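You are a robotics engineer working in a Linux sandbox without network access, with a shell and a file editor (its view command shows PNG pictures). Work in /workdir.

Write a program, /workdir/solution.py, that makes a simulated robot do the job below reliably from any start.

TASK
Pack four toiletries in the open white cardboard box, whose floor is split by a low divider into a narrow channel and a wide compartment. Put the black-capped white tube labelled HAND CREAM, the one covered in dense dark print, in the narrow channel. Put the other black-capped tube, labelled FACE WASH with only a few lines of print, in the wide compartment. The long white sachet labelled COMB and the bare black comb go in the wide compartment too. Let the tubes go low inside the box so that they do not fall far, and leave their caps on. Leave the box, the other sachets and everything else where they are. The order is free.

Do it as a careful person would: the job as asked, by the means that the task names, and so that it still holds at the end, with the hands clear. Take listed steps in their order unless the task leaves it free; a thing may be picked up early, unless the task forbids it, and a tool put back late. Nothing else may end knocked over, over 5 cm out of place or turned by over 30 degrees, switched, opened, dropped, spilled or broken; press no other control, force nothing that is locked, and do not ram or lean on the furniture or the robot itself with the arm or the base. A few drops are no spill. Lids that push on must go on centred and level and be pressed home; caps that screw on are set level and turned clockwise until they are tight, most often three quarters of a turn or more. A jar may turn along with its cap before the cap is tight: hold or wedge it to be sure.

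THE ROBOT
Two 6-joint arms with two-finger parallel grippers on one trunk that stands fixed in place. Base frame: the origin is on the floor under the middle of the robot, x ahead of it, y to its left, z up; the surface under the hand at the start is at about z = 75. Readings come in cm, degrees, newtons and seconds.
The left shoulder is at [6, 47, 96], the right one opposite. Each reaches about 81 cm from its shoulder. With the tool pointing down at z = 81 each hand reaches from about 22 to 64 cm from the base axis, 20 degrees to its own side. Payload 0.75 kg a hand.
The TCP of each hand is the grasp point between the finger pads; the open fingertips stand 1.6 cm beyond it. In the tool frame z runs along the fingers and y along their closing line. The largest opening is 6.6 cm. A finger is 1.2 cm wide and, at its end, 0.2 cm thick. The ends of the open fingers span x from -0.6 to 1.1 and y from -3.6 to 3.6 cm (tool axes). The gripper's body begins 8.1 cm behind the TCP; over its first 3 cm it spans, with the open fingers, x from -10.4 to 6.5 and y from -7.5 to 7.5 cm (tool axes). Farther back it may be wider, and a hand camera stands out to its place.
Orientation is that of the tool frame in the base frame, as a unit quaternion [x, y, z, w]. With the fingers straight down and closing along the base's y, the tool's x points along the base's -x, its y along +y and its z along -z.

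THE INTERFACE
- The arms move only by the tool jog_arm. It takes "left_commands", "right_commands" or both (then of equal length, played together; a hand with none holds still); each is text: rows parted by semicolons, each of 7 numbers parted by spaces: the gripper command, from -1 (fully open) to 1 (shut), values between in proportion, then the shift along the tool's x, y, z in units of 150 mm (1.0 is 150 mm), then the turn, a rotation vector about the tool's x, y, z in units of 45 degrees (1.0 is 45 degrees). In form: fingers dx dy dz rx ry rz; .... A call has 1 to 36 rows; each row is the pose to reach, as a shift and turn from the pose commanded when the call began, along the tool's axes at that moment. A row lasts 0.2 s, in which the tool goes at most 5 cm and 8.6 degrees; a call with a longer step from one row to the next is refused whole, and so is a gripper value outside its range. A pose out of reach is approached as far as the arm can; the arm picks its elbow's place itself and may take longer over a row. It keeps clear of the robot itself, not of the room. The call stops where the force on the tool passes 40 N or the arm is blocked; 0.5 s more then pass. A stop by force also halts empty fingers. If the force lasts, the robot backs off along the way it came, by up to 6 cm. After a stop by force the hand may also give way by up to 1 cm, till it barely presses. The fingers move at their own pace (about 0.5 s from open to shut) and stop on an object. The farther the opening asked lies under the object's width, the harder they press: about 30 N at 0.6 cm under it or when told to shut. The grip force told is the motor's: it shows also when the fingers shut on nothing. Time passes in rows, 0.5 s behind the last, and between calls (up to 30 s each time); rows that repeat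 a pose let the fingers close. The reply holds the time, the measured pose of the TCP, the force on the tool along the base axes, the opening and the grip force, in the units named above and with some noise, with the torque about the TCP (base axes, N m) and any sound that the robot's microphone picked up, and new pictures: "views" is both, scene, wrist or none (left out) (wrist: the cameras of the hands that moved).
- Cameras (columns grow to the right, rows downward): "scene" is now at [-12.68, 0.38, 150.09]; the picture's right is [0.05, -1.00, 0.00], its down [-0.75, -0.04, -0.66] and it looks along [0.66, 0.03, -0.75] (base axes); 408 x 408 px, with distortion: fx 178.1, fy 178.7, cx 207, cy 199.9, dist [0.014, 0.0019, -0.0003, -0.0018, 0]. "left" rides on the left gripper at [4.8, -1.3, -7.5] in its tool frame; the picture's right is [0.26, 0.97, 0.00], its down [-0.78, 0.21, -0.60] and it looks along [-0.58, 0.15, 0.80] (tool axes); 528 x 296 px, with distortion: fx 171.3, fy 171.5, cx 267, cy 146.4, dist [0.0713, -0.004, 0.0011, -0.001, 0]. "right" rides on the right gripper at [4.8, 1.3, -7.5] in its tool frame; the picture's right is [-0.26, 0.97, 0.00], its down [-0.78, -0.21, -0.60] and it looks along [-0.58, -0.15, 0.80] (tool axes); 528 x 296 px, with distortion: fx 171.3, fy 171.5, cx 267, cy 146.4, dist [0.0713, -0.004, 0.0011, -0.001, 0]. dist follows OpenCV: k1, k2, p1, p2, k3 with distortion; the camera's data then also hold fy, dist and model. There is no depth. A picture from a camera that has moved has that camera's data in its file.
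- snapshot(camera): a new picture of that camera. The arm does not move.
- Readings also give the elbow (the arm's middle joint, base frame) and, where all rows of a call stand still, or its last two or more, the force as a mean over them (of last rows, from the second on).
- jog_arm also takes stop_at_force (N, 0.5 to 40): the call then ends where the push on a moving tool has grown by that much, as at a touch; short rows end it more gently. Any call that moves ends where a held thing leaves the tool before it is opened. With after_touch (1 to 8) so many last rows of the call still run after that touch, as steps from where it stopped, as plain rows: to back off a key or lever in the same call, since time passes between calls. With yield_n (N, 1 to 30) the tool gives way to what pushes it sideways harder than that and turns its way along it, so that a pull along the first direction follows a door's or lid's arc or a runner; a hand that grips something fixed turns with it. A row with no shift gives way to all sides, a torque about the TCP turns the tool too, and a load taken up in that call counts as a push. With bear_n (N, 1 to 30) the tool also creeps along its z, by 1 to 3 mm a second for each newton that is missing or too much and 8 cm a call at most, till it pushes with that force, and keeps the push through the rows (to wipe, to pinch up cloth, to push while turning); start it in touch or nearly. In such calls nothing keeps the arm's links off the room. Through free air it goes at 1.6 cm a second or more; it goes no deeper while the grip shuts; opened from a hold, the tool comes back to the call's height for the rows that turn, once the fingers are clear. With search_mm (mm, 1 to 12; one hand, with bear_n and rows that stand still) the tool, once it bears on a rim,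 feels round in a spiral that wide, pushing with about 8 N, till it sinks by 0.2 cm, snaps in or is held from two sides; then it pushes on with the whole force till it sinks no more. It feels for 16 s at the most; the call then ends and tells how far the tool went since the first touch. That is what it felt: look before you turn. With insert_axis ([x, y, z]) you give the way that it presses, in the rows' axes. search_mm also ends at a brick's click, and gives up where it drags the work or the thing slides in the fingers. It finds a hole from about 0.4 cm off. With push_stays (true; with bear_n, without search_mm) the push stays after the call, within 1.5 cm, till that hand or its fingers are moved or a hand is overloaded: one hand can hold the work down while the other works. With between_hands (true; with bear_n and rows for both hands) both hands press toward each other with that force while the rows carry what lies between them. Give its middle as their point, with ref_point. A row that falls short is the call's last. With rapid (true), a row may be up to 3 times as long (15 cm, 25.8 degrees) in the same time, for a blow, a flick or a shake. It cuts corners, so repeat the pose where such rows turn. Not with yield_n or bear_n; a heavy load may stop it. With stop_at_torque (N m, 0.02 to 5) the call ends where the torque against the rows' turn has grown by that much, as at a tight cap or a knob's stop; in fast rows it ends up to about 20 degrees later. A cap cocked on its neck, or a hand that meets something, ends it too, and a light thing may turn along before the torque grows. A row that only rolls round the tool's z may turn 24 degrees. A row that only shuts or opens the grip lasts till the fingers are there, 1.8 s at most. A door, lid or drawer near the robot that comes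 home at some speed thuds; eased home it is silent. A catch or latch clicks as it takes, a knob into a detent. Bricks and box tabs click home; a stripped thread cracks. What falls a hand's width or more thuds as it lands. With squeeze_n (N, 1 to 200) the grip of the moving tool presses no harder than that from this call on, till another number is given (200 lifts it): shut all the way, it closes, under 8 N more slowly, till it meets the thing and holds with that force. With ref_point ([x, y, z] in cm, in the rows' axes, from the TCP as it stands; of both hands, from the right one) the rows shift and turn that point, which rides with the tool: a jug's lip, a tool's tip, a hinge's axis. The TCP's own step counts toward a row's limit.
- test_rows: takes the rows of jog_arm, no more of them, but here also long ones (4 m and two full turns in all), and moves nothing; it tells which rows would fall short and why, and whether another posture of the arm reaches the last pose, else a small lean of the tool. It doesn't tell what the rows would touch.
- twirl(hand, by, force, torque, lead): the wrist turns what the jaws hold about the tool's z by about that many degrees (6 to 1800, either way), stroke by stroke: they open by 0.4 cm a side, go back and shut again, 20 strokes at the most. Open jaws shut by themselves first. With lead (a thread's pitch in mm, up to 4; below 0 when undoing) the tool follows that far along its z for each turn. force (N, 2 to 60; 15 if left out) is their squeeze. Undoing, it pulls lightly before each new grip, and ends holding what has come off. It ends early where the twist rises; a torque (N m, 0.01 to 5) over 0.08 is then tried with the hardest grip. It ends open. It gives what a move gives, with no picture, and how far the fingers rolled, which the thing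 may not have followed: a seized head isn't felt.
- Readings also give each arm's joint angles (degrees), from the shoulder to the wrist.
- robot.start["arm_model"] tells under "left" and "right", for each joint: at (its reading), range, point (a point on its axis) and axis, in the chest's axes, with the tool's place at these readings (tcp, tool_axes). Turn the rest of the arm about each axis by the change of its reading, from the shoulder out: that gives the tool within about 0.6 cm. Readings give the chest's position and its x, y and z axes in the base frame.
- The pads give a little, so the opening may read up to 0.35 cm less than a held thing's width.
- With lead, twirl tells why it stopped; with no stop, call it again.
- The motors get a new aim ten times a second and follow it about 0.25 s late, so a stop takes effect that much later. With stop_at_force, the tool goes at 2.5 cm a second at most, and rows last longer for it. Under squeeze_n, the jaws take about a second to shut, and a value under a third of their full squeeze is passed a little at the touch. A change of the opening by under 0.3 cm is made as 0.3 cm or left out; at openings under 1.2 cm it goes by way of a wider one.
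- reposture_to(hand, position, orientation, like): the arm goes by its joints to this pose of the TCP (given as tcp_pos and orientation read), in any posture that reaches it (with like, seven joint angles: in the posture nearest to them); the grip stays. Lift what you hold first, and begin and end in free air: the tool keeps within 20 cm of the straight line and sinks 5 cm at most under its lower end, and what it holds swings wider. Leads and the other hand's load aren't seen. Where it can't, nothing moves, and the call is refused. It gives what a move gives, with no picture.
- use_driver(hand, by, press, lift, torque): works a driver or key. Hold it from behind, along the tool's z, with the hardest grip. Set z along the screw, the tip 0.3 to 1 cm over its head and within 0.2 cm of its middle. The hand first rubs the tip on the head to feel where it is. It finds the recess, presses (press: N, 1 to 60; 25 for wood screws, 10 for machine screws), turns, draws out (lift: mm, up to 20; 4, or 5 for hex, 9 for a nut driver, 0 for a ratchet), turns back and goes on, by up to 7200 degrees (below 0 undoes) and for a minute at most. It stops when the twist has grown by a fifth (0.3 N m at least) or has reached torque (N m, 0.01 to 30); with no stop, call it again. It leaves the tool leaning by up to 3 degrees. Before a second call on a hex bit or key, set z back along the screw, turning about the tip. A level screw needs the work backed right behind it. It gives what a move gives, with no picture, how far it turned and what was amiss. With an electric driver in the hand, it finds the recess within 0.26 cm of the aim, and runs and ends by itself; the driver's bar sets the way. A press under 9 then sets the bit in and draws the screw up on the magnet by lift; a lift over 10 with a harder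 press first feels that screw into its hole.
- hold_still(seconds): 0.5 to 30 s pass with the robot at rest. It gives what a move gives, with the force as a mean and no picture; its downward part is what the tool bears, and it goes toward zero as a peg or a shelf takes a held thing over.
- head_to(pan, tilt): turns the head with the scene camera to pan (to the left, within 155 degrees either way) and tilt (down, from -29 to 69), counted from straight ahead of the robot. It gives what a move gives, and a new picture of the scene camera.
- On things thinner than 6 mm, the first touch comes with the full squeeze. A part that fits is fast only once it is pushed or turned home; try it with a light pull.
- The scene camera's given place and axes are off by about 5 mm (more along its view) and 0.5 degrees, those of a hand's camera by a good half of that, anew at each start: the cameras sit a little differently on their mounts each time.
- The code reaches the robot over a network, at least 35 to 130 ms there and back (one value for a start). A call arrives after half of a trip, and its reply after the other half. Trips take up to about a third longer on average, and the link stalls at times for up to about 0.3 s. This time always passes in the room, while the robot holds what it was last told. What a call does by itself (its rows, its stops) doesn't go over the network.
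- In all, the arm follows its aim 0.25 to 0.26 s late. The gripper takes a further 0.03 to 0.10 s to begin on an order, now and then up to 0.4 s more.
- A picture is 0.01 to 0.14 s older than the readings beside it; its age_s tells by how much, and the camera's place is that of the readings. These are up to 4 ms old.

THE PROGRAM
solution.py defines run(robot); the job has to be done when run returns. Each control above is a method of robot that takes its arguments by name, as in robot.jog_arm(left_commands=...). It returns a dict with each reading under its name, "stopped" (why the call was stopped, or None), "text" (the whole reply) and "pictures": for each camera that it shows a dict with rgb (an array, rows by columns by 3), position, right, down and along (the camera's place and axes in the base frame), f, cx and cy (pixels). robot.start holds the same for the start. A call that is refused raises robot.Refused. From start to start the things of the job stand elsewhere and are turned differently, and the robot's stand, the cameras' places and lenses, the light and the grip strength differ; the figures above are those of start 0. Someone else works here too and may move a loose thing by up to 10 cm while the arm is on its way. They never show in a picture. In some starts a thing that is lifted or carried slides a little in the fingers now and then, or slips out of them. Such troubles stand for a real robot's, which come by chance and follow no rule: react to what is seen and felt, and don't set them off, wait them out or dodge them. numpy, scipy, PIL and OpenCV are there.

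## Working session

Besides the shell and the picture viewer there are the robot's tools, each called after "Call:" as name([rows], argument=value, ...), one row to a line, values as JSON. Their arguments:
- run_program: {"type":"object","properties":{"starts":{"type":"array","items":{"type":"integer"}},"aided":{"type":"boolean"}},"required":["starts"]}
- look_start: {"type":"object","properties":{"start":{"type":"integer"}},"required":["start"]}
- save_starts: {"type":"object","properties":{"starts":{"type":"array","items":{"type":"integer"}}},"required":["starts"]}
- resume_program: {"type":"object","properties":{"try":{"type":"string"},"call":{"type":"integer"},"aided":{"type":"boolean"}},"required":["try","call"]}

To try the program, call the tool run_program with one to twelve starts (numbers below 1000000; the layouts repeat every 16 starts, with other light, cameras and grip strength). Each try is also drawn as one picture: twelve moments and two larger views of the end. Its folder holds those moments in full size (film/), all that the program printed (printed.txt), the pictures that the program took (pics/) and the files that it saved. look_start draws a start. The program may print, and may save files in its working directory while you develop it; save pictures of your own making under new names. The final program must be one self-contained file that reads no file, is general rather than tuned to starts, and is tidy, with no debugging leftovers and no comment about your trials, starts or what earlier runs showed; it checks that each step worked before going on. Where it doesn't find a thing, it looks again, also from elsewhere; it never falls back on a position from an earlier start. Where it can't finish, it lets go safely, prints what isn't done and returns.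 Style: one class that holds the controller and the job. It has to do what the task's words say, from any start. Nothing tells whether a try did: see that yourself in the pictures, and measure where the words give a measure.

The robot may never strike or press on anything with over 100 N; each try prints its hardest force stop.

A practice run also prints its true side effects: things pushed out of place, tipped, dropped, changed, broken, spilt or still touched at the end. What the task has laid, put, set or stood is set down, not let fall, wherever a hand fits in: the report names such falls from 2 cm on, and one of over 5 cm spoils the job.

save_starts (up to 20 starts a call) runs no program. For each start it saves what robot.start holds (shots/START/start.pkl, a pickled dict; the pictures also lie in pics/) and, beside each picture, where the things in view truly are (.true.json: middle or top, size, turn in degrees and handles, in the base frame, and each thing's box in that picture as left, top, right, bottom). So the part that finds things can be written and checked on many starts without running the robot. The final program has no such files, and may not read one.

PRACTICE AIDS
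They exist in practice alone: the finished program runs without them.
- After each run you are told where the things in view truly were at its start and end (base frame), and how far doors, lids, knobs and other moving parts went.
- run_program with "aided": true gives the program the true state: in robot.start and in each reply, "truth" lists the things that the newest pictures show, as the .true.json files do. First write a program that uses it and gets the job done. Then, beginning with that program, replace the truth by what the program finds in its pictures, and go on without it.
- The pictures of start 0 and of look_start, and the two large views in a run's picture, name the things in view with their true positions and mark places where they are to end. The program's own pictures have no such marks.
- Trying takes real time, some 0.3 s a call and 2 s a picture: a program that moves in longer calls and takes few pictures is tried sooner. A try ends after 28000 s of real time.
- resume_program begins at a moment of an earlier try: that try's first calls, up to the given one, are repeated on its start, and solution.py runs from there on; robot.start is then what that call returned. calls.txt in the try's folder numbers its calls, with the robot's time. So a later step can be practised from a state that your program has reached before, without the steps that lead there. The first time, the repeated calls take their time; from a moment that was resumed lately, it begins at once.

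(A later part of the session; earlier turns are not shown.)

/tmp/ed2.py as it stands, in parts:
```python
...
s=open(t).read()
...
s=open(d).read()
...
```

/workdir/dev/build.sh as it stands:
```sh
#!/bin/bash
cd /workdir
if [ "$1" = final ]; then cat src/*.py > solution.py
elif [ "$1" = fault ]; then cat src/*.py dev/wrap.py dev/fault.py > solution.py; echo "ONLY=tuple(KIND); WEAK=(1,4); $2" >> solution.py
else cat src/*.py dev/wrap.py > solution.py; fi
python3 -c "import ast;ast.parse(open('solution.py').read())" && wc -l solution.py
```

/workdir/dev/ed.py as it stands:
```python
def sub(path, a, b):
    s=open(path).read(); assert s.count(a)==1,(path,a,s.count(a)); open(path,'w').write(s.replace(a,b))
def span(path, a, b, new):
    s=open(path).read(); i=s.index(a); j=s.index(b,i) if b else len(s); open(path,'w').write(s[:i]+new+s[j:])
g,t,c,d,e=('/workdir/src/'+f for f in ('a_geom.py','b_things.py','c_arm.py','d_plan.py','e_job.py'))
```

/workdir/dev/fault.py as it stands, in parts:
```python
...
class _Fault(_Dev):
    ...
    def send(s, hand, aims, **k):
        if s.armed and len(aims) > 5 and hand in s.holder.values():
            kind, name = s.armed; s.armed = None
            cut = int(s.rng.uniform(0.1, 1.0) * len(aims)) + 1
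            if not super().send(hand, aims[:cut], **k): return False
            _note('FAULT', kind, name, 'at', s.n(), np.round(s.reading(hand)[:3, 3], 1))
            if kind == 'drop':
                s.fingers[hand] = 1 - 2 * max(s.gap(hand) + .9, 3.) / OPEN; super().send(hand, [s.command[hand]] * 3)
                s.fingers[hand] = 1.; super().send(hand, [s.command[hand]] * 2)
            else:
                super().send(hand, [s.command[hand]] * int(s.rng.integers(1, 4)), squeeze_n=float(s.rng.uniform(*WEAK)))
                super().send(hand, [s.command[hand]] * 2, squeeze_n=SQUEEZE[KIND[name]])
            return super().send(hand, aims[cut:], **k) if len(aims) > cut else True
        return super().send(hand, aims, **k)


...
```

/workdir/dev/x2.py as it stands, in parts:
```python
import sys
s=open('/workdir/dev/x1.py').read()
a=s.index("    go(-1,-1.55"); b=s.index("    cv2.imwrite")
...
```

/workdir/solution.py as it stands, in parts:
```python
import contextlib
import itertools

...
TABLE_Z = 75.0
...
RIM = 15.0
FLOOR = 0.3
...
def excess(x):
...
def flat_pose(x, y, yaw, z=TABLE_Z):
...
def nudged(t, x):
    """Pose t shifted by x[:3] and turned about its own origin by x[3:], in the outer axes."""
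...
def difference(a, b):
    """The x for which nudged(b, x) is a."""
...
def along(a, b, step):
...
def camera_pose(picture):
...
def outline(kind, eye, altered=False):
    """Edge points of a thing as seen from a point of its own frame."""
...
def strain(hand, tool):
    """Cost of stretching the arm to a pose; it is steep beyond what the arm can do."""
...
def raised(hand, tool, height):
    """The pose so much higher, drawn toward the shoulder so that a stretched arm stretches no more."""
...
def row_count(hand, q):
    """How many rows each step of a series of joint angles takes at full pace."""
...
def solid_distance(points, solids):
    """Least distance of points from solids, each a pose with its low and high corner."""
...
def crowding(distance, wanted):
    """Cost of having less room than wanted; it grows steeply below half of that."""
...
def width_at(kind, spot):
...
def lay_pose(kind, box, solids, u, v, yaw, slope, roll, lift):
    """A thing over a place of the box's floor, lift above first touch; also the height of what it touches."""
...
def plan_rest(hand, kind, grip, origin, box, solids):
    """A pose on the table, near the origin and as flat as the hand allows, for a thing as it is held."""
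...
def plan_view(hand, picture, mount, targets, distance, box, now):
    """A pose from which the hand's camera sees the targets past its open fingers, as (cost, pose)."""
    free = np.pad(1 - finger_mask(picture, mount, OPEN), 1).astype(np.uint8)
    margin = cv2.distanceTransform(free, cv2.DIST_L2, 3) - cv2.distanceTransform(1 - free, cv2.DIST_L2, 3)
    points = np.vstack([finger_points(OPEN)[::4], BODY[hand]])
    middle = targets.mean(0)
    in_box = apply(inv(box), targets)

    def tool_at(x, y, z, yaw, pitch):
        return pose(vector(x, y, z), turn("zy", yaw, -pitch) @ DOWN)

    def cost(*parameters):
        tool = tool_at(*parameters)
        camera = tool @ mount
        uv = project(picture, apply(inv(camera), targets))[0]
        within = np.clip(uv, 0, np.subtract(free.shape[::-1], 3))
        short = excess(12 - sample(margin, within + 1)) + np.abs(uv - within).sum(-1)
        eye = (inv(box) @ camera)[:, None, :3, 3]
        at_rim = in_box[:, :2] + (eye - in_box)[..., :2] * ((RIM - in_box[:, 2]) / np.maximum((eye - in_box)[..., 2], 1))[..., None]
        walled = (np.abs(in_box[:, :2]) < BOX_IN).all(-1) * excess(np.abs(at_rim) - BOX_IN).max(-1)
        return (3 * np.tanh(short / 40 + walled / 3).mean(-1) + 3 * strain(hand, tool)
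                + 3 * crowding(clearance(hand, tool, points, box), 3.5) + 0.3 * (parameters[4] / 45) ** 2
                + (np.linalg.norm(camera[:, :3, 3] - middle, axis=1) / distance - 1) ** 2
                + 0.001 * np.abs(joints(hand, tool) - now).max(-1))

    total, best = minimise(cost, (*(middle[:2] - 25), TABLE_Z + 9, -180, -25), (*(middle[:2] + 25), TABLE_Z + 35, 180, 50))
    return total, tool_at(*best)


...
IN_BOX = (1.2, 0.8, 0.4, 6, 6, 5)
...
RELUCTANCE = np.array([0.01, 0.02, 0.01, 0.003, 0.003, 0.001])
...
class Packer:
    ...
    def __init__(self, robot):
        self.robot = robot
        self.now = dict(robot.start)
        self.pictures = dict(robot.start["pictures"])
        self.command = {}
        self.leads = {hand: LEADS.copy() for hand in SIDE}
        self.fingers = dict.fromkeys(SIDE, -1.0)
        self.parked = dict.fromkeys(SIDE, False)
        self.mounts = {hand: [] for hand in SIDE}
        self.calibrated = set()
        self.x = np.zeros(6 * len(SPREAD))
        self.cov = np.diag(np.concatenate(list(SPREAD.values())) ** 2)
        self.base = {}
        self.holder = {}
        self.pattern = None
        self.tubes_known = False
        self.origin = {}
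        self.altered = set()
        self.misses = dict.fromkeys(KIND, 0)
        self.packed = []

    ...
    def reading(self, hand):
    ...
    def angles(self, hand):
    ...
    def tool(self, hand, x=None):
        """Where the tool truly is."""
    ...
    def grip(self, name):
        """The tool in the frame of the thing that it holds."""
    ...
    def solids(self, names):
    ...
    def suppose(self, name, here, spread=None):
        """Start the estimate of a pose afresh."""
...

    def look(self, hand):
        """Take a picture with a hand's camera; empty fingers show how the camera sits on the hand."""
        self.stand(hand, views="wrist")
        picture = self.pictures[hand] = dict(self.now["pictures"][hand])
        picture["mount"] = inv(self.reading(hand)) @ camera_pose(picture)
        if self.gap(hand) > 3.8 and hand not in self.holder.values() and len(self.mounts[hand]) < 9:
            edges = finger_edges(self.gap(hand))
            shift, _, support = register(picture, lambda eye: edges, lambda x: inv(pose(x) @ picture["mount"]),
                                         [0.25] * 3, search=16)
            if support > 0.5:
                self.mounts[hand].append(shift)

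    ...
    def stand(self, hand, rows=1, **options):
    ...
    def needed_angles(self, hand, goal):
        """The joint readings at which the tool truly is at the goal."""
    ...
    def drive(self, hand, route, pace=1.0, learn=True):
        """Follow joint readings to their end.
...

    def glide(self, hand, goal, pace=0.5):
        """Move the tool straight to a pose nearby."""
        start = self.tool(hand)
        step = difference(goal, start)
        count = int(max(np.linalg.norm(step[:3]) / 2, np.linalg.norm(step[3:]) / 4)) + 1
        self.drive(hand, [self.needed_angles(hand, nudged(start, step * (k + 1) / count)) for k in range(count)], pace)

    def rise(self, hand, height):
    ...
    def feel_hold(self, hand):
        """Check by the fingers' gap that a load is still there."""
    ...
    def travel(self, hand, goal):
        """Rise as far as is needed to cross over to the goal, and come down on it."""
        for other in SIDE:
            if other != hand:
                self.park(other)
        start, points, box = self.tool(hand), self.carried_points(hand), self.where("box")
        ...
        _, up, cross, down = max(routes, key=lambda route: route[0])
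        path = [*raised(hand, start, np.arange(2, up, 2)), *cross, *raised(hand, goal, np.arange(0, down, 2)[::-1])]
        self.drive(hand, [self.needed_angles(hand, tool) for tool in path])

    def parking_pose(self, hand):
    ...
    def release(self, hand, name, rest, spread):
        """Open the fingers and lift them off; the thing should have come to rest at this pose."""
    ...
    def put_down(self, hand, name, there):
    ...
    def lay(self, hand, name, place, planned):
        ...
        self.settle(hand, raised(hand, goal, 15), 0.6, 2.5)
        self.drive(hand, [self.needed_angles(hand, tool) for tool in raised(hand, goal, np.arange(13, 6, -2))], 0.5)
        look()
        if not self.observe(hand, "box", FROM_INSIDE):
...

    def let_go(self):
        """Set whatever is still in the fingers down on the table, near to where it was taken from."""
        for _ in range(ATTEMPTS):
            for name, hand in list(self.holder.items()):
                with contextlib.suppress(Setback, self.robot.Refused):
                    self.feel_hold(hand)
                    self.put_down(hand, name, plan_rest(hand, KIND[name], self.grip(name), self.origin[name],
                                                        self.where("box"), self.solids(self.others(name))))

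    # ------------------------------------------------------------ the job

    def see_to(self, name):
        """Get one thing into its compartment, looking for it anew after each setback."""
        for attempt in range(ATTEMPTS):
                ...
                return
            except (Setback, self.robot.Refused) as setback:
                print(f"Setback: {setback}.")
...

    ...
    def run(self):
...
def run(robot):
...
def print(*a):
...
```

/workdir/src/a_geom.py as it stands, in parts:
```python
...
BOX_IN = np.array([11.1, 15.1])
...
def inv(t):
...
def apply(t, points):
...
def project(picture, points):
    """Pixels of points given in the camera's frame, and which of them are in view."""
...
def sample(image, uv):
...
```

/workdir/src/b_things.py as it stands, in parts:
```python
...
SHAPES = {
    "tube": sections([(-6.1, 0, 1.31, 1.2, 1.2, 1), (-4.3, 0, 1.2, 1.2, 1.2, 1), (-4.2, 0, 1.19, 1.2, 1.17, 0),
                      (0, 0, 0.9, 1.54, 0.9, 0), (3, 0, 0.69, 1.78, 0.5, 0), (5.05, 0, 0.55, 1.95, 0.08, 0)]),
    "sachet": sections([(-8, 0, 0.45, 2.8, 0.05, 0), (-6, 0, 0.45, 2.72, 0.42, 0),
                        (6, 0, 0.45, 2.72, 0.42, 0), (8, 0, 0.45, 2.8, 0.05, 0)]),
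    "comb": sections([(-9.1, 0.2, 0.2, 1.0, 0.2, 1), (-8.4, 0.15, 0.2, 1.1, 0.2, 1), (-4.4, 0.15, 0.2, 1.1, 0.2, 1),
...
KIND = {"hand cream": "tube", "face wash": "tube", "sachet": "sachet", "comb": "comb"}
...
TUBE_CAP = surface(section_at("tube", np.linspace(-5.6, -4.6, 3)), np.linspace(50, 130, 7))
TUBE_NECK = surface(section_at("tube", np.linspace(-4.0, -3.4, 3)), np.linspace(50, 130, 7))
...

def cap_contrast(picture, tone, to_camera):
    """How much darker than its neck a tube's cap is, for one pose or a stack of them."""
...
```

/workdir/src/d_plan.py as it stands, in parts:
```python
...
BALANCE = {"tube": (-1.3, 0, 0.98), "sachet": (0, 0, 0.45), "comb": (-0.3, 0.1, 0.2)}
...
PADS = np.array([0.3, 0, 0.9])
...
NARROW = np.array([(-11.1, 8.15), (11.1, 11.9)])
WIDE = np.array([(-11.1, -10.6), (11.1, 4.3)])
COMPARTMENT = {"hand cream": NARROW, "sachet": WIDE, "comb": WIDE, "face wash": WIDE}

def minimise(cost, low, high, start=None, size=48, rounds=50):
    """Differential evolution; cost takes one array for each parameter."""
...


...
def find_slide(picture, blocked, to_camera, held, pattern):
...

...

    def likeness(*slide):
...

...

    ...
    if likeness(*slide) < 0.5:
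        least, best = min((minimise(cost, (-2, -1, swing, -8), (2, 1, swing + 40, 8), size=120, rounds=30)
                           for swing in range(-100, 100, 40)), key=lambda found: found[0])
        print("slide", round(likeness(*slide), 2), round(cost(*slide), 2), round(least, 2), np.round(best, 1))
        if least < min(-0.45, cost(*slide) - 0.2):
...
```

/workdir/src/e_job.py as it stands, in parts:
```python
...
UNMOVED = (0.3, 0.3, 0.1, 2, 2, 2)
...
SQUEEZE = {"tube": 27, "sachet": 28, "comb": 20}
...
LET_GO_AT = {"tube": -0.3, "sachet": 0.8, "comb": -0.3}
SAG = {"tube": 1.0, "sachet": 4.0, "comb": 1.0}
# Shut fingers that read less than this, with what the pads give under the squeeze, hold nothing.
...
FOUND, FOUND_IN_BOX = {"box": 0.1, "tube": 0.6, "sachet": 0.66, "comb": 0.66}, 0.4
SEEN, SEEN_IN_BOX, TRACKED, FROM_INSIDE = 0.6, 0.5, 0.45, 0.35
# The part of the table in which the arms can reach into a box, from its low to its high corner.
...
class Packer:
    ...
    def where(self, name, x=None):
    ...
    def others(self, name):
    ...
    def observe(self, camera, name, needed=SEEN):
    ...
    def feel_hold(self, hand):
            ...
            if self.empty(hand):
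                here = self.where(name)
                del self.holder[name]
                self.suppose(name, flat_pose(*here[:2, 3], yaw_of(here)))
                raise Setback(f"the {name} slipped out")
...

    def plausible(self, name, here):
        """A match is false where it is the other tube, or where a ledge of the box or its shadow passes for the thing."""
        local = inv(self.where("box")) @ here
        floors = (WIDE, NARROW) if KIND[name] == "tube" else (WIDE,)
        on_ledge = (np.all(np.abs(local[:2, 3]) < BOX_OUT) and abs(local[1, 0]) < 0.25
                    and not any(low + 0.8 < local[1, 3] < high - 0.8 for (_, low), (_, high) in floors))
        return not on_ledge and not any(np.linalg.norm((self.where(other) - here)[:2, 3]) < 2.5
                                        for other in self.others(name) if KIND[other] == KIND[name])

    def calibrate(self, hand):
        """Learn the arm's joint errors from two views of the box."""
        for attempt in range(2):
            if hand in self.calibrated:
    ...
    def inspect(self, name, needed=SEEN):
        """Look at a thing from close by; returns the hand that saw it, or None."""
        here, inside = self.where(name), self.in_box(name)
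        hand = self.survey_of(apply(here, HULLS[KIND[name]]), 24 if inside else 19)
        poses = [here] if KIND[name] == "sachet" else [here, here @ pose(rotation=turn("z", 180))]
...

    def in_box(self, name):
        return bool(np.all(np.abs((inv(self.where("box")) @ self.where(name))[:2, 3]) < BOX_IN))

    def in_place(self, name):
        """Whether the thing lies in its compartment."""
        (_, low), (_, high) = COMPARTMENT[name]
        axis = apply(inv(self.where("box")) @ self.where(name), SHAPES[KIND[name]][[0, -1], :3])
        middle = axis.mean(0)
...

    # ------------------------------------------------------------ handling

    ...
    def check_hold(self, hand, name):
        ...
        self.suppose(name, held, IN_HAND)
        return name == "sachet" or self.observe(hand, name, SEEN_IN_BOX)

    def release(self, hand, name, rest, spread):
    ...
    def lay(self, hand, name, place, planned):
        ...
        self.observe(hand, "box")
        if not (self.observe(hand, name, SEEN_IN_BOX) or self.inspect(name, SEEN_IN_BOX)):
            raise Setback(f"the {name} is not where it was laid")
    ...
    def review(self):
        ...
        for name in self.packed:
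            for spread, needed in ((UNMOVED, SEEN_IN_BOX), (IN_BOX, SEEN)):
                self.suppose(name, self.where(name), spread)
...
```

View /workdir/pics/m.png

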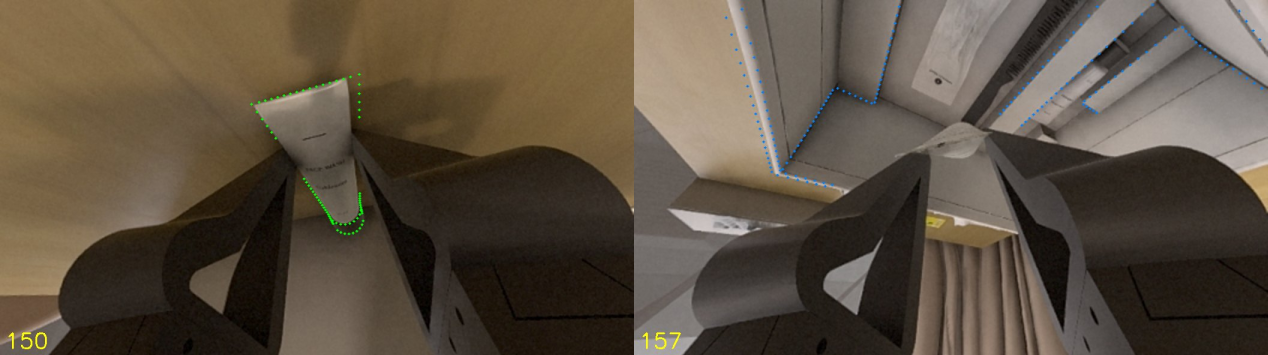

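```bash
cd /workdir && cat > /tmp/p2.py <<'E'
import sys; sys.path.insert(0,'/workdir/dev')
from ed import *
sub(d,'''        least, best = min((minimise(cost, (-2, -1, swing, -8), (2, 1, swing + 40, 8), size=120, rounds=30)
                           for swing in range(-100, 100, 40)), key=lambda found: found[0])
''','''        heavy_end_down = np.sign(PADS[0] - apply(held, [BALANCE["tube"]])[0, 0])
        least, best = min((minimise(cost, (-2, -1, swing - 20, -8), (2, 1, swing + 20, 8), size=120, rounds=30)
                           for swing in heavy_end_down * np.arange(0, 90, 25)), key=lambda found: found[0])
''')
sub(e,'SAG = {"tube": 1.0, "sachet": 4.0, "comb": 1.0}','SAG = {"tube": 8.0, "sachet": 4.0, "comb": 3.0}')
sub(e,'SEEN, SEEN_IN_BOX, TRACKED, FROM_INSIDE = 0.6, 0.5, 0.45, 0.35','SEEN, TRACKED, FROM_INSIDE = 0.6, 0.45, 0.35\nSEEN_IN_BOX = {"tube": 0.5, "sachet": 0.35, "comb": 0.5}')
sub(e,'self.observe(hand, name, SEEN_IN_BOX)\n','self.observe(hand, name, SEEN_IN_BOX["comb"])\n')
sub(e,'(self.observe(hand, name, SEEN_IN_BOX) or self.inspect(name, SEEN_IN_BOX))','(self.observe(hand, name, SEEN_IN_BOX[kind]) or self.inspect(name, SEEN_IN_BOX[kind]))')
sub(e,'(UNMOVED, SEEN_IN_BOX)','(UNMOVED, SEEN_IN_BOX[KIND[name]])')
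span(e,'    def plausible','    def calibrate','''    def plausible(self, name, here):
        """A match is false where it is the other tube, or where a ledge of the box or its shadow passes for the thing."""
        local = inv(self.where("box")) @ here
        if in_box(local):
            floors = (WIDE, NARROW) if KIND[name] == "tube" else (WIDE,)
            on_floor = any(low + 0.8 < local[1, 3] < high - 0.8 for (_, low), (_, high) in floors)
            if not (in_compartment(name, local) if name == "sachet" else on_floor or abs(local[1, 0]) > 0.25):
                return False
        return not any(np.linalg.norm((self.where(other) - here)[:2, 3]) < 2.5
                       for other in self.others(name) if KIND[other] == KIND[name])

''')
span(e,'    def in_box','    # ------------------------------------------------------------ handling','''    def in_place(self, name):
        return in_compartment(name, inv(self.where("box")) @ self.where(name))

''')
sub(e,'''        here, inside = self.where(name), self.in_box(name)
''','''        here = self.where(name)
        inside = in_box(inv(self.where("box")) @ here)
''')
sub(d,'''def minimise(''','''def in_box(local):
    """Whether a pose, given in the box's frame, is within its walls."""
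    return bool(np.all(np.abs(local[:2, 3]) < BOX_IN))


def in_compartment(name, local):
    """Whether a thing at this pose, given in the box's frame, lies in its compartment."""
    (_, low), (_, high) = COMPARTMENT[name]
    ends = apply(local, SHAPES[KIND[name]][[0, -1], :3])
    _, across, height = ends.mean(0)
    if COMPARTMENT[name] is NARROW:
        return in_box(local) and low + 0.8 < across < high - 0.5 and height < 2.6
    return in_box(local) and low + 0.3 < across < high - 0.3 and ends[:, 1].max() < high + 2 and height < 5


def minimise(''')
sub('/workdir/dev/fault.py','''                super().send(hand, [s.command[hand]] * 2, squeeze_n=SQUEEZE[KIND[name]])''','''                if not super().send(hand, [s.command[hand]] * 2, squeeze_n=SQUEEZE[KIND[name]]): return False''')
E
python3 /tmp/p2.py && dev/build.sh && python3 dev/fake.py | tail -3 && python3 dev/holds.py 021 022 023 024 028 029 030 031 && python3 /tmp/t1.py | grep -v "^tube\|^sachet\|^comb"
```

```text
1644 solution.py
121 calls
147 390 49
slide 0.48 -0.71 -0.74 [  1.   -0.  -19.1  -1.7]
slide -0.01 0.01 -0.65 [ -1.5  -0.1 -70.3  -2.4]
    024_start59 26 True 0.65
    rest [27.  25.  76.4] 54 slope 16 body 2.4 [ 13.  30. 124.  51.  66.  26.]
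slide 0.34 -0.69 -0.73 [-0.2  0.3  1.4  0.8]
slide 0.21 -0.41 -0.98 [ 0.1  0.1  7.7 -0.2]
    024_start61 119 True 0.98
    rest [28.5 25.  74.9] 0 slope 0 body 4.0 [  32.   36.  105.   19.   70. -160.]
slide 0.16 -0.16 -0.5 [ -0.   -0.5 -83.7  -2.6]
    024_start67 26 True 0.5
    rest [27.  25.  77.8] 54 slope 30 body 2.4 [ 12.  31. 123.  51.  68.  27.]
slide 0.24 -0.49 -0.52 [ 0.1 -0.3 -0.5  2. ]
slide 0.46 -0.68 -0.71 [ 0.1 -0.1  0.6 -1.2]
slide 0.1 -0.1 -0.73 [ -0.1  -0.5 -75.6   4.6]
    030_start72 26 True 0.73
    rest [27. 25. 77.] 54 slope 22 body 2.4 [ 11.  28. 129.  57.  60.  23.]
slide 0.08 -0.08 -0.7 [ -0.    0.  -58.8  -1.5]
    030_start78 26 True 0.7
    rest [27.  25.  75.7] 54 slope 10 body 2.5 [ 14.  30. 125.  49.  57.  28.]
slide 0.13 -0.13 -0.71 [  0.1  -0.1 -43.7  -1.8]
    030_start89 110 True 0.71
    rest [27.  25.  74.9] 54 slope 0 body 5.7 [ 24.  24. 129.  39.  41.  43.]
slide 0.06 -0.06 -0.81 [  0.1  -0.9 -74.3   5.4]
    031_start59 26 True 0.81
    rest [27. 25. 77.] 54 slope 22 body 2.4 [ 12.  28. 130.  58.  58.  22.]
slide -0.01 0.01 -0.72 [  0.1  -0.4 -73.1  -0.8]
    031_start67 26 True 0.72
    rest [27.  25.  77.1] 54 slope 23 body 2.4 [ 12.  30. 125.  51.  64.  26.]
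slide -0.01 0.01 -0.5 [  0.8   0.8 -20.    5.2]
    031_start70 157 True 0.5
    rest [25.9 10.  75. ] -75 slope -5 body 9.0 [ 69.  58.  50.   3.  65. -42.]
slide 0.09 -0.09 -0.81 [ -0.1  -0.  -43.4  -1.7]
    031_start76 116 True 0.81
    rest [27. 25. 75.] 55 slope 3 body 2.4 [ 17.  29. 127.  49.  52.  29.]
slide 0.14 -0.14 -0.89 [  0.1  -0.6 -70.    5.7]
    031_start78 26 True 0.89
    rest [27.  25.  76.6] 54 slope 17 body 2.4 [ 12.  28. 130.  57.  55.  23.]
slide -0.06 0.06 -0.77 [ -0.1   0.2 -26.1  -2.4]
    031_start78 142 True 0.77
    rest [27.2 25.  74.9] 52 slope 0 body 8.8 [ 34.  19. 130.  16.  33.  70.]
slide 0.19 -0.19 -0.88 [ 0.   0.  -2.4  0.2]
    031_start85 27 True 0.88
    rest [28.5 25.  74.9] 0 slope 0 body 7.6 [ 45.  20. 129. -18.  24.  61.]
slide 0.24 -0.24 -0.68 [  0.1  -0.1 -43.7  -3.2]
    031_start89 109 True 0.68
    rest [27.  25.  74.9] 54 slope 0 body 4.5 [ 22.  26. 128.  43.  45.  38.]
[0.50554073 0.51033288 0.53109843 0.58618785 0.60382164]
```

```bash
cd /workdir && cat > /tmp/p3.py <<'E'
import sys; sys.path.insert(0,'/workdir/dev')
from ed import *
span(t,'def cap_contrast','','''def cap_contrast(picture, tone, blocked, to_camera):
    """How much darker than its neck a tube's cap is, for one pose or a stack of them."""
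    (cap, cap_seen), (neck, neck_seen) = (project(picture, apply(to_camera, part)) for part in (TUBE_CAP, TUBE_NECK))
    contrast = np.tanh(sample(tone, neck) - sample(tone, cap)) * (1 - sample(blocked, cap))
    return (contrast.reshape(cap_seen.shape) * cap_seen * neck_seen).mean(-1)
''')
sub(d,'cap_contrast(picture, tone, to_camera','cap_contrast(picture, tone, blocked, to_camera')
sub(d,'round(least, 2), np.round(best, 1))','round(least, 2), round(likeness(*best), 2), np.round(best, 1))')
E
python3 /tmp/p3.py && dev/build.sh && python3 /tmp/t1.py | grep -v "^tube\|^sachet\|^comb\|rest"
```

```text
1644 solution.py
slide 0.48 -0.71 -0.74 0.42 [  1.   -0.1 -18.3  -1.6]
slide -0.01 0.01 -0.65 0.43 [ -1.5  -0.1 -70.3  -2.4]
    024_start59 26 True 0.65
slide 0.34 -0.69 -0.73 0.39 [-0.2  0.3  1.4  0.8]
slide 0.21 -0.41 -0.98 0.73 [ 0.1  0.1  7.9 -0.1]
    024_start61 119 True 0.98
slide 0.16 -0.16 -0.5 0.27 [ -0.   -0.5 -83.7  -2.6]
    024_start67 26 True 0.5
slide 0.24 -0.49 -0.52 0.31 [ 0.1 -0.3 -0.5  2. ]
slide 0.46 -0.68 -0.71 0.47 [-0.  -0.  -0.1 -1.2]
slide 0.1 -0.1 -0.73 0.42 [ -0.1  -0.5 -75.6   4.6]
    030_start72 26 True 0.73
slide 0.08 -0.08 -0.7 0.73 [ -0.    0.  -58.8  -1.5]
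    030_start78 26 True 0.7
slide 0.13 -0.13 -0.71 0.72 [  0.1  -0.1 -43.7  -1.8]
    030_start89 110 True 0.71
slide 0.06 -0.06 -0.81 0.51 [  0.1  -0.9 -74.3   5.4]
    031_start59 26 True 0.81
slide -0.01 0.01 -0.72 0.43 [  0.1  -0.4 -73.1  -0.8]
    031_start67 26 True 0.72
slide -0.01 0.01 -0.5 0.38 [  0.8   0.8 -20.    5.4]
    031_start70 157 True 0.5
slide 0.09 -0.09 -0.81 0.82 [ -0.1  -0.  -43.4  -1.7]
    031_start76 116 True 0.81
slide 0.14 -0.14 -0.89 0.55 [  0.1  -0.6 -70.    5.7]
    031_start78 26 True 0.89
slide -0.06 0.06 -0.77 0.78 [ -0.1   0.2 -26.1  -2.4]
    031_start78 142 True 0.77
slide 0.19 -0.19 -0.88 0.88 [ 0.   0.  -2.4  0.2]
    031_start85 27 True 0.88
slide 0.24 -0.24 -0.68 0.71 [  0.1  -0.1 -43.7  -3.2]
    031_start89 109 True 0.68
[0.50554073 0.51033288 0.53109843 0.58618785 0.60382164]
```

```bash
cd /workdir && grep -n "print(" src/*.py | cut -c1-150; echo; awk 'length>120 {print FILENAME":"FNR": "$0}' src/*.py; python3 -m pyflakes --version 2>&1 | head -1; python3 -m pycodestyle --version 2>&1 | head -1
```

```text
src/d_plan.py:242:        print("slide", round(likeness(*slide), 2), round(cost(*slide), 2), round(least, 2), round(likeness(*best), 2), np.round(best
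src/e_job.py:427:            print("sightings", camera, name, np.round(matches[:3], 2).tolist())
src/e_job.py:500:        print(prints)
src/e_job.py:525:        print("down", np.round(difference(self.tool(hand), goal), 2))
src/e_job.py:528:        print("gap", self.gap(hand), width_at(kind, grip[0]), np.round(difference(self.tool(hand), goal), 2))
src/e_job.py:588:            print(name, "cost", round(cost, 2), np.round(place, 1))
src/e_job.py:617:        print("down", np.round(difference(self.tool(hand), goal), 2))
src/e_job.py:632:        print(name, hand, round(cost, 2), np.round(grip, 1), np.round(place, 1))
src/e_job.py:640:                print("relay", giver, taker, ideal[taker][0], relays[giver][0], np.round(relays[giver][1], 1), relays[giver][2][:2, 3
src/e_job.py:676:                print(f"Setback: {setback}.")
src/e_job.py:692:        print("unseen", unseen)
src/e_job.py:710:                print(f"Setback: {setback}.")
src/e_job.py:718:                print(f"Not done: the {name} is not in its compartment.")

src/a_geom.py:227:     return x, information, float(min(good.mean(), *(good[part].mean() + 0.35 if part.sum() > 5 else 1 for part in parts)))
src/b_things.py:21: ALTERED = {"comb": SHAPES["comb"] * (1, -1, 1, 1, 1, 1), "sachet": SHAPES["sachet"][np.abs(SHAPES["sachet"][:, 0]) > 3.5]}
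src/d_plan.py:115:             fit = fit + 0.2 * np.minimum(lying[..., 1].max(-1) - low[1], high[1] - lying[..., 1].min(-1)) - 0.2 * width_at(kind, 5)
src/d_plan.py:116:     return (fall + 0.2 * excess(fall - pile) ** 2 - 0.3 * pile + fit + strain(hand, steps).max(0) + 2 * crowding(room, 1.2)
src/d_plan.py:117:             + 3 * excess(0.3 - solid_distance(tips, blocks + solids)) + 3 * excess(box[2, 3] + FLOOR - tips[..., 2].min(-1)))
src/d_plan.py:212:         at_rim = in_box[:, :2] + (eye - in_box)[..., :2] * ((RIM - in_box[:, 2]) / np.maximum((eye - in_box)[..., 2], 1))[..., None]
src/d_plan.py:219:     total, best = minimise(cost, (*(middle[:2] - 25), TABLE_Z + 9, -180, -25), (*(middle[:2] + 25), TABLE_Z + 35, 180, 50))
src/d_plan.py:242:         print("slide", round(likeness(*slide), 2), round(cost(*slide), 2), round(least, 2), round(likeness(*best), 2), np.round(best, 1))
src/e_job.py:215:         return plan_view(hand, self.pictures[hand], self.mount(hand), targets, distance, self.where("box"), self.angles(hand))
src/e_job.py:280:         rows = np.cumsum(np.r_[0, np.maximum(row_count(hand, np.array(readings)) / pace, row_count(hand, np.array(aims))) + 1e-6])
src/e_job.py:315:         self.drive(hand, [self.needed_angles(hand, tool) for tool in raised(hand, start, along(0, height, 1.5)[1:])], 0.5)
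src/e_job.py:321:         step = np.linalg.solve(slope.T @ slope + np.diag(RELUCTANCE), slope.T @ (weight * difference(goal, self.tool(hand))))
src/e_job.py:387:             self.pictures[hand] = dict(self.pictures[hand], mount=inv(self.reading(hand)) @ camera_pose(self.pictures[hand]))
src/e_job.py:426:             found += [(score - needed, frame @ flat_pose(x, y, yaw, 0)) for score, x, y, yaw in matches if score > needed]
src/e_job.py:431:         """A match is false where it is the other tube, or where a ledge of the box or its shadow passes for the thing."""
src/e_job.py:456:         """Look at these points with the hand that gets the better view, by preference one that is ready; returns that hand."""
src/e_job.py:473:         """Look for a thing from the head, round its last place, and then all over from above; returns the hand that saw it."""
src/e_job.py:503:         for name, here in zip(("face wash", "hand cream"), [self.where(tube) for tube in sorted(prints, key=prints.get)]):
src/e_job.py:557:         """See how a thing sits in the fingers: a tube by its print, the comb by its outline. The sachet is only felt."""
src/e_job.py:619:         self.release(hand, name, lay_pose(kind, self.where("box"), self.solids(self.packed), *place[:3], 0, 0, 0)[0], IN_BOX)
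src/e_job.py:640:                 print("relay", giver, taker, ideal[taker][0], relays[giver][0], np.round(relays[giver][1], 1), relays[giver][2][:2, 3], yaw_of(relays[giver][2]))
python3.13: No module named pyflakes
python3.13: No module named pycodestyle
```

```bash
cd /workdir && cat > /tmp/p4.py <<'E'
import sys,re; sys.path.insert(0,'/workdir/dev')
from ed import *
for f in (d,e):
    L=open(f).read().split('\n')
    open(f,'w').write('\n'.join(l+'  # dev' if re.match(r'\s+print\(',l) and 'Setback:' not in l and 'Not done:' not in l else l for l in L))
sub(g,'import contextlib\n','''"""Pack two tubes, a sachet and a comb into the compartments of an open box.

Lengths are in cm and angles in degrees. Poses are 4 x 4 transforms, in the base frame unless said otherwise.
"""
import contextlib
''')
sub(g,'''    return x, information, float(min(good.mean(), *(good[part].mean() + 0.35 if part.sum() > 5 else 1 for part in parts)))
''','''    support = min([good.mean()] + [good[part].mean() + 0.35 for part in parts if part.sum() > 5])
    return x, information, float(support)
''')
sub(t,'''(1, -1, 1, 1, 1, 1), "sachet":''','''(1, -1, 1, 1, 1, 1),
           "sachet":''')
sub(d,'''            fit = fit + 0.2 * np.minimum(lying[..., 1].max(-1) - low[1], high[1] - lying[..., 1].min(-1)) - 0.2 * width_at(kind, 5)
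    return (fall + 0.2 * excess(fall - pile) ** 2 - 0.3 * pile + fit + strain(hand, steps).max(0) + 2 * crowding(room, 1.2)
            + 3 * excess(0.3 - solid_distance(tips, blocks + solids)) + 3 * excess(box[2, 3] + FLOOR - tips[..., 2].min(-1)))
''','''            floor_taken = np.minimum(lying[..., 1].max(-1) - low[1], high[1] - lying[..., 1].min(-1))
            fit = fit + 0.2 * (floor_taken - width_at(kind, 5))
    stubbing = excess(0.3 - solid_distance(tips, blocks + solids)) + excess(box[2, 3] + FLOOR - tips[..., 2].min(-1))
    return (fall + 0.2 * excess(fall - pile) ** 2 - 0.3 * pile + fit
            + strain(hand, steps).max(0) + 2 * crowding(room, 1.2) + 3 * stubbing)
''')
sub(d,'    in_box = apply(inv(box), targets)\n','    local = apply(inv(box), targets)\n')
sub(d,'''        eye = (inv(box) @ camera)[:, None, :3, 3]
        at_rim = in_box[:, :2] + (eye - in_box)[..., :2] * ((RIM - in_box[:, 2]) / np.maximum((eye - in_box)[..., 2], 1))[..., None]
        walled = (np.abs(in_box[:, :2]) < BOX_IN).all(-1) * excess(np.abs(at_rim) - BOX_IN).max(-1)
''','''        ray = (inv(box) @ camera)[:, None, :3, 3] - local
        at_rim = local[:, :2] + ray[..., :2] * ((RIM - local[:, 2]) / np.maximum(ray[..., 2], 1))[..., None]
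        walled = (np.abs(local[:, :2]) < BOX_IN).all(-1) * excess(np.abs(at_rim) - BOX_IN).max(-1)
''')
sub(d,'''(*(middle[:2] - 25), TABLE_Z + 9, -180, -25), (*(middle''','''(*(middle[:2] - 25), TABLE_Z + 9, -180, -25),
                           (*(middle''')
sub(e,'''targets, distance, self.where("box"), self.angles(hand))''','''targets, distance,
                         self.where("box"), self.angles(hand))''')
sub(e,'''        rows = np.cumsum(np.r_[0, np.maximum(row_count(hand, np.array(readings)) / pace, row_count(hand, np.array(aims))) + 1e-6])
        times = rows[-1] - np.r_[0, 0.15, 0.45, np.arange(1.05, rows[-1], 1)][::-1]
        done = self.send(hand, np.array([np.interp(times[times > 0], rows, column) for column in np.transpose(aims)]).T)
''','''        readings, aims = np.array(readings), np.array(aims)
        rows = np.cumsum(np.r_[0, np.maximum(row_count(hand, readings) / pace, row_count(hand, aims)) + 1e-6])
        times = rows[-1] - np.r_[0, 0.15, 0.45, np.arange(1.05, rows[-1], 1)][::-1]
        done = self.send(hand, np.array([np.interp(times[times > 0], rows, column) for column in aims.T]).T)
''')
sub(e,'''        start = self.tool(hand)
        self.drive(hand, [self.needed_angles(hand, tool) for tool in raised(hand, start, along(0, height, 1.5)[1:])], 0.5)
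''','''        self.trace(hand, raised(hand, self.tool(hand), along(0, height, 1.5)[1:]), 0.5)
''')
sub(e,'''    def glide(self, hand, goal, pace=0.5):''','''    def trace(self, hand, path, pace=1.0):
        """Move the tool through poses."""
        self.drive(hand, [self.needed_angles(hand, tool) for tool in path], pace)

    def glide(self, hand, goal):''')
sub(e,'''        self.drive(hand, [self.needed_angles(hand, nudged(start, step * (k + 1) / count)) for k in range(count)], pace)
''','''        self.trace(hand, [nudged(start, step * (k + 1) / count) for k in range(count)], 0.5)
''')
sub(e,'''        path = [*raised(hand, start, np.arange(2, up, 2)), *cross, *raised(hand, goal, np.arange(0, down, 2)[::-1])]
        self.drive(hand, [self.needed_angles(hand, tool) for tool in path])
''','''        self.trace(hand, [*raised(hand, start, np.arange(2, up, 2)), *cross,
                          *raised(hand, goal, np.arange(0, down, 2)[::-1])])
''')
sub(e,'''        self.drive(hand, [self.needed_angles(hand, tool) for tool in raised(hand, goal, np.arange(13, 6, -2))], 0.5)
''','''        self.trace(hand, raised(hand, goal, np.arange(13, 6, -2)), 0.5)
''')
sub(e,'''        step = np.linalg.solve(slope.T @ slope + np.diag(RELUCTANCE), slope.T @ (weight * difference(goal, self.tool(hand))))
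''','''        miss = weight * difference(goal, self.tool(hand))
        step = np.linalg.solve(slope.T @ slope + np.diag(RELUCTANCE), slope.T @ miss)
''')
sub(e,'''            self.pictures[hand] = dict(self.pictures[hand], mount=inv(self.reading(hand)) @ camera_pose(self.pictures[hand]))
''','''            self.keep_picture(hand, self.pictures[hand])
''')
sub(e,'''    def look(self, hand):
        """Take a picture with a hand's camera; empty fingers show how the camera sits on the hand."""
        self.stand(hand, views="wrist")
        picture = self.pictures[hand] = dict(self.now["pictures"][hand])
        picture["mount"] = inv(self.reading(hand)) @ camera_pose(picture)
''','''    def keep_picture(self, hand, picture):
        self.pictures[hand] = dict(picture, mount=inv(self.reading(hand)) @ camera_pose(picture))

    def look(self, hand):
        """Take a picture with a hand's camera; empty fingers show how the camera sits on the hand."""
        self.stand(hand, views="wrist")
        self.keep_picture(hand, self.now["pictures"][hand])
        picture = self.pictures[hand]
''')
sub(e,'''            found += [(score - needed, frame @ flat_pose(x, y, yaw, 0)) for score, x, y, yaw in matches if score > needed]
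''','''            found += [(score - needed, frame @ flat_pose(*place, 0)) for score, *place in matches if score > needed]
''')
sub(e,'"""A match is false where it is the other tube, or where a ledge of the box or its shadow passes for the thing."""','"""A match is false where it is the other tube, or where ledges of the box or their shadows make it."""')
sub(e,'"""Look at these points with the hand that gets the better view, by preference one that is ready; returns that hand."""','"""Look at these points with the hand that is readier and gets the better view; returns that hand."""')
sub(e,'"""Look for a thing from the head, round its last place, and then all over from above; returns the hand that saw it."""','"""Look for a thing from the head, round its last place, then all over; returns the hand that saw it."""')
sub(e,'''        for name, here in zip(("face wash", "hand cream"), [self.where(tube) for tube in sorted(prints, key=prints.get)]):
            self.suppose(name, here)
''','''        sparse, dense = (self.where(tube) for tube in sorted(prints, key=prints.get))
        self.suppose("face wash", sparse)
        self.suppose("hand cream", dense)
''')
sub(e,'"""See how a thing sits in the fingers: a tube by its print, the comb by its outline. The sachet is only felt."""','"""See how a thing sits in the fingers: a tube by its print, the comb by its outline; the sachet is felt."""')
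sub(e,'''        self.release(hand, name, lay_pose(kind, self.where("box"), self.solids(self.packed), *place[:3], 0, 0, 0)[0], IN_BOX)
''','''        lying = lay_pose(kind, self.where("box"), self.solids(self.packed), *place[:3], 0, 0, 0)[0]
        self.release(hand, name, lying, IN_BOX)
''')
span(e,'    def let_go(self):','    # ------------------------------------------------------------ the job','''    def let_go(self):
        """Set whatever is still in the fingers down near where it was taken; a hand that stays blocked just opens."""
        for blocked in (False, False, False, True):
            for name, hand in list(self.holder.items()):
                with contextlib.suppress(*self.troubles):
                    self.feel_hold(hand)
                    if blocked:
                        self.release(hand, name, self.origin[name], None)
                    else:
                        self.put_down(hand, name, plan_rest(hand, KIND[name], self.grip(name), self.origin[name],
                                                            self.where("box"), self.solids(self.others(name))))

''')
s=open(e).read()
s=s.replace('except (Setback, self.robot.Refused) as','except self.troubles as').replace('contextlib.suppress(Setback, self.robot.Refused)','contextlib.suppress(*self.troubles)')
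s=s.replace('''        self.robot = robot
''','''        self.robot = robot
        self.troubles = Setback, robot.Refused, np.linalg.LinAlgError
''')
open(e,'w').write(s)
s=open('/workdir/dev/build.sh').read().replace('then cat src/*.py > solution.py\n','then cat src/*.py | grep -v "  # dev$" > solution.py\n'); open('/workdir/dev/build.sh','w').write(s)
E
python3 /tmp/p4.py && dev/build.sh final && awk 'length>120 {print FILENAME":"FNR": "$0}' solution.py; grep -n "print(" solution.py; dev/build.sh && python3 dev/fake.py | tail -3; python3 - <<'E'
# unused names
import ast,re,subprocess
s=subprocess.run('cat /workdir/src/*.py | grep -v "  # dev$"',shell=True,capture_output=True,text=True).stdout
T=ast.parse(s); names=set()
for n in ast.walk(T):
    if isinstance(n,(ast.FunctionDef,ast.ClassDef)): names.add(n.name)
    elif isinstance(n,ast.Name) and isinstance(n.ctx,ast.Store): names.add(n.id)
    elif isinstance(n,ast.Attribute) and isinstance(n.ctx,ast.Store): names.add(n.attr)
print([n for n in names if len(re.findall(r'\b'+n+r'\b',s))<2])
for f in ast.walk(T):
    if isinstance(f,ast.FunctionDef):
        st={n.id for n in ast.walk(f) if isinstance(n,ast.Name) and isinstance(n.ctx,ast.Store)}|{a.arg for a in f.args.args}
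        ld={n.id for n in ast.walk(f) if isinstance(n,ast.Name) and isinstance(n.ctx,ast.Load)}
        if st-ld-{'_','self'}: print(f.name,st-ld-{'_','self'})
E
```

```text
1577 solution.py
1532:                print(f"Setback: {setback}.")
1565:                print(f"Setback: {setback}.")
1573:                print(f"Not done: the {name} is not in its compartment.")
1668 solution.py
121 calls
['__init__']
```

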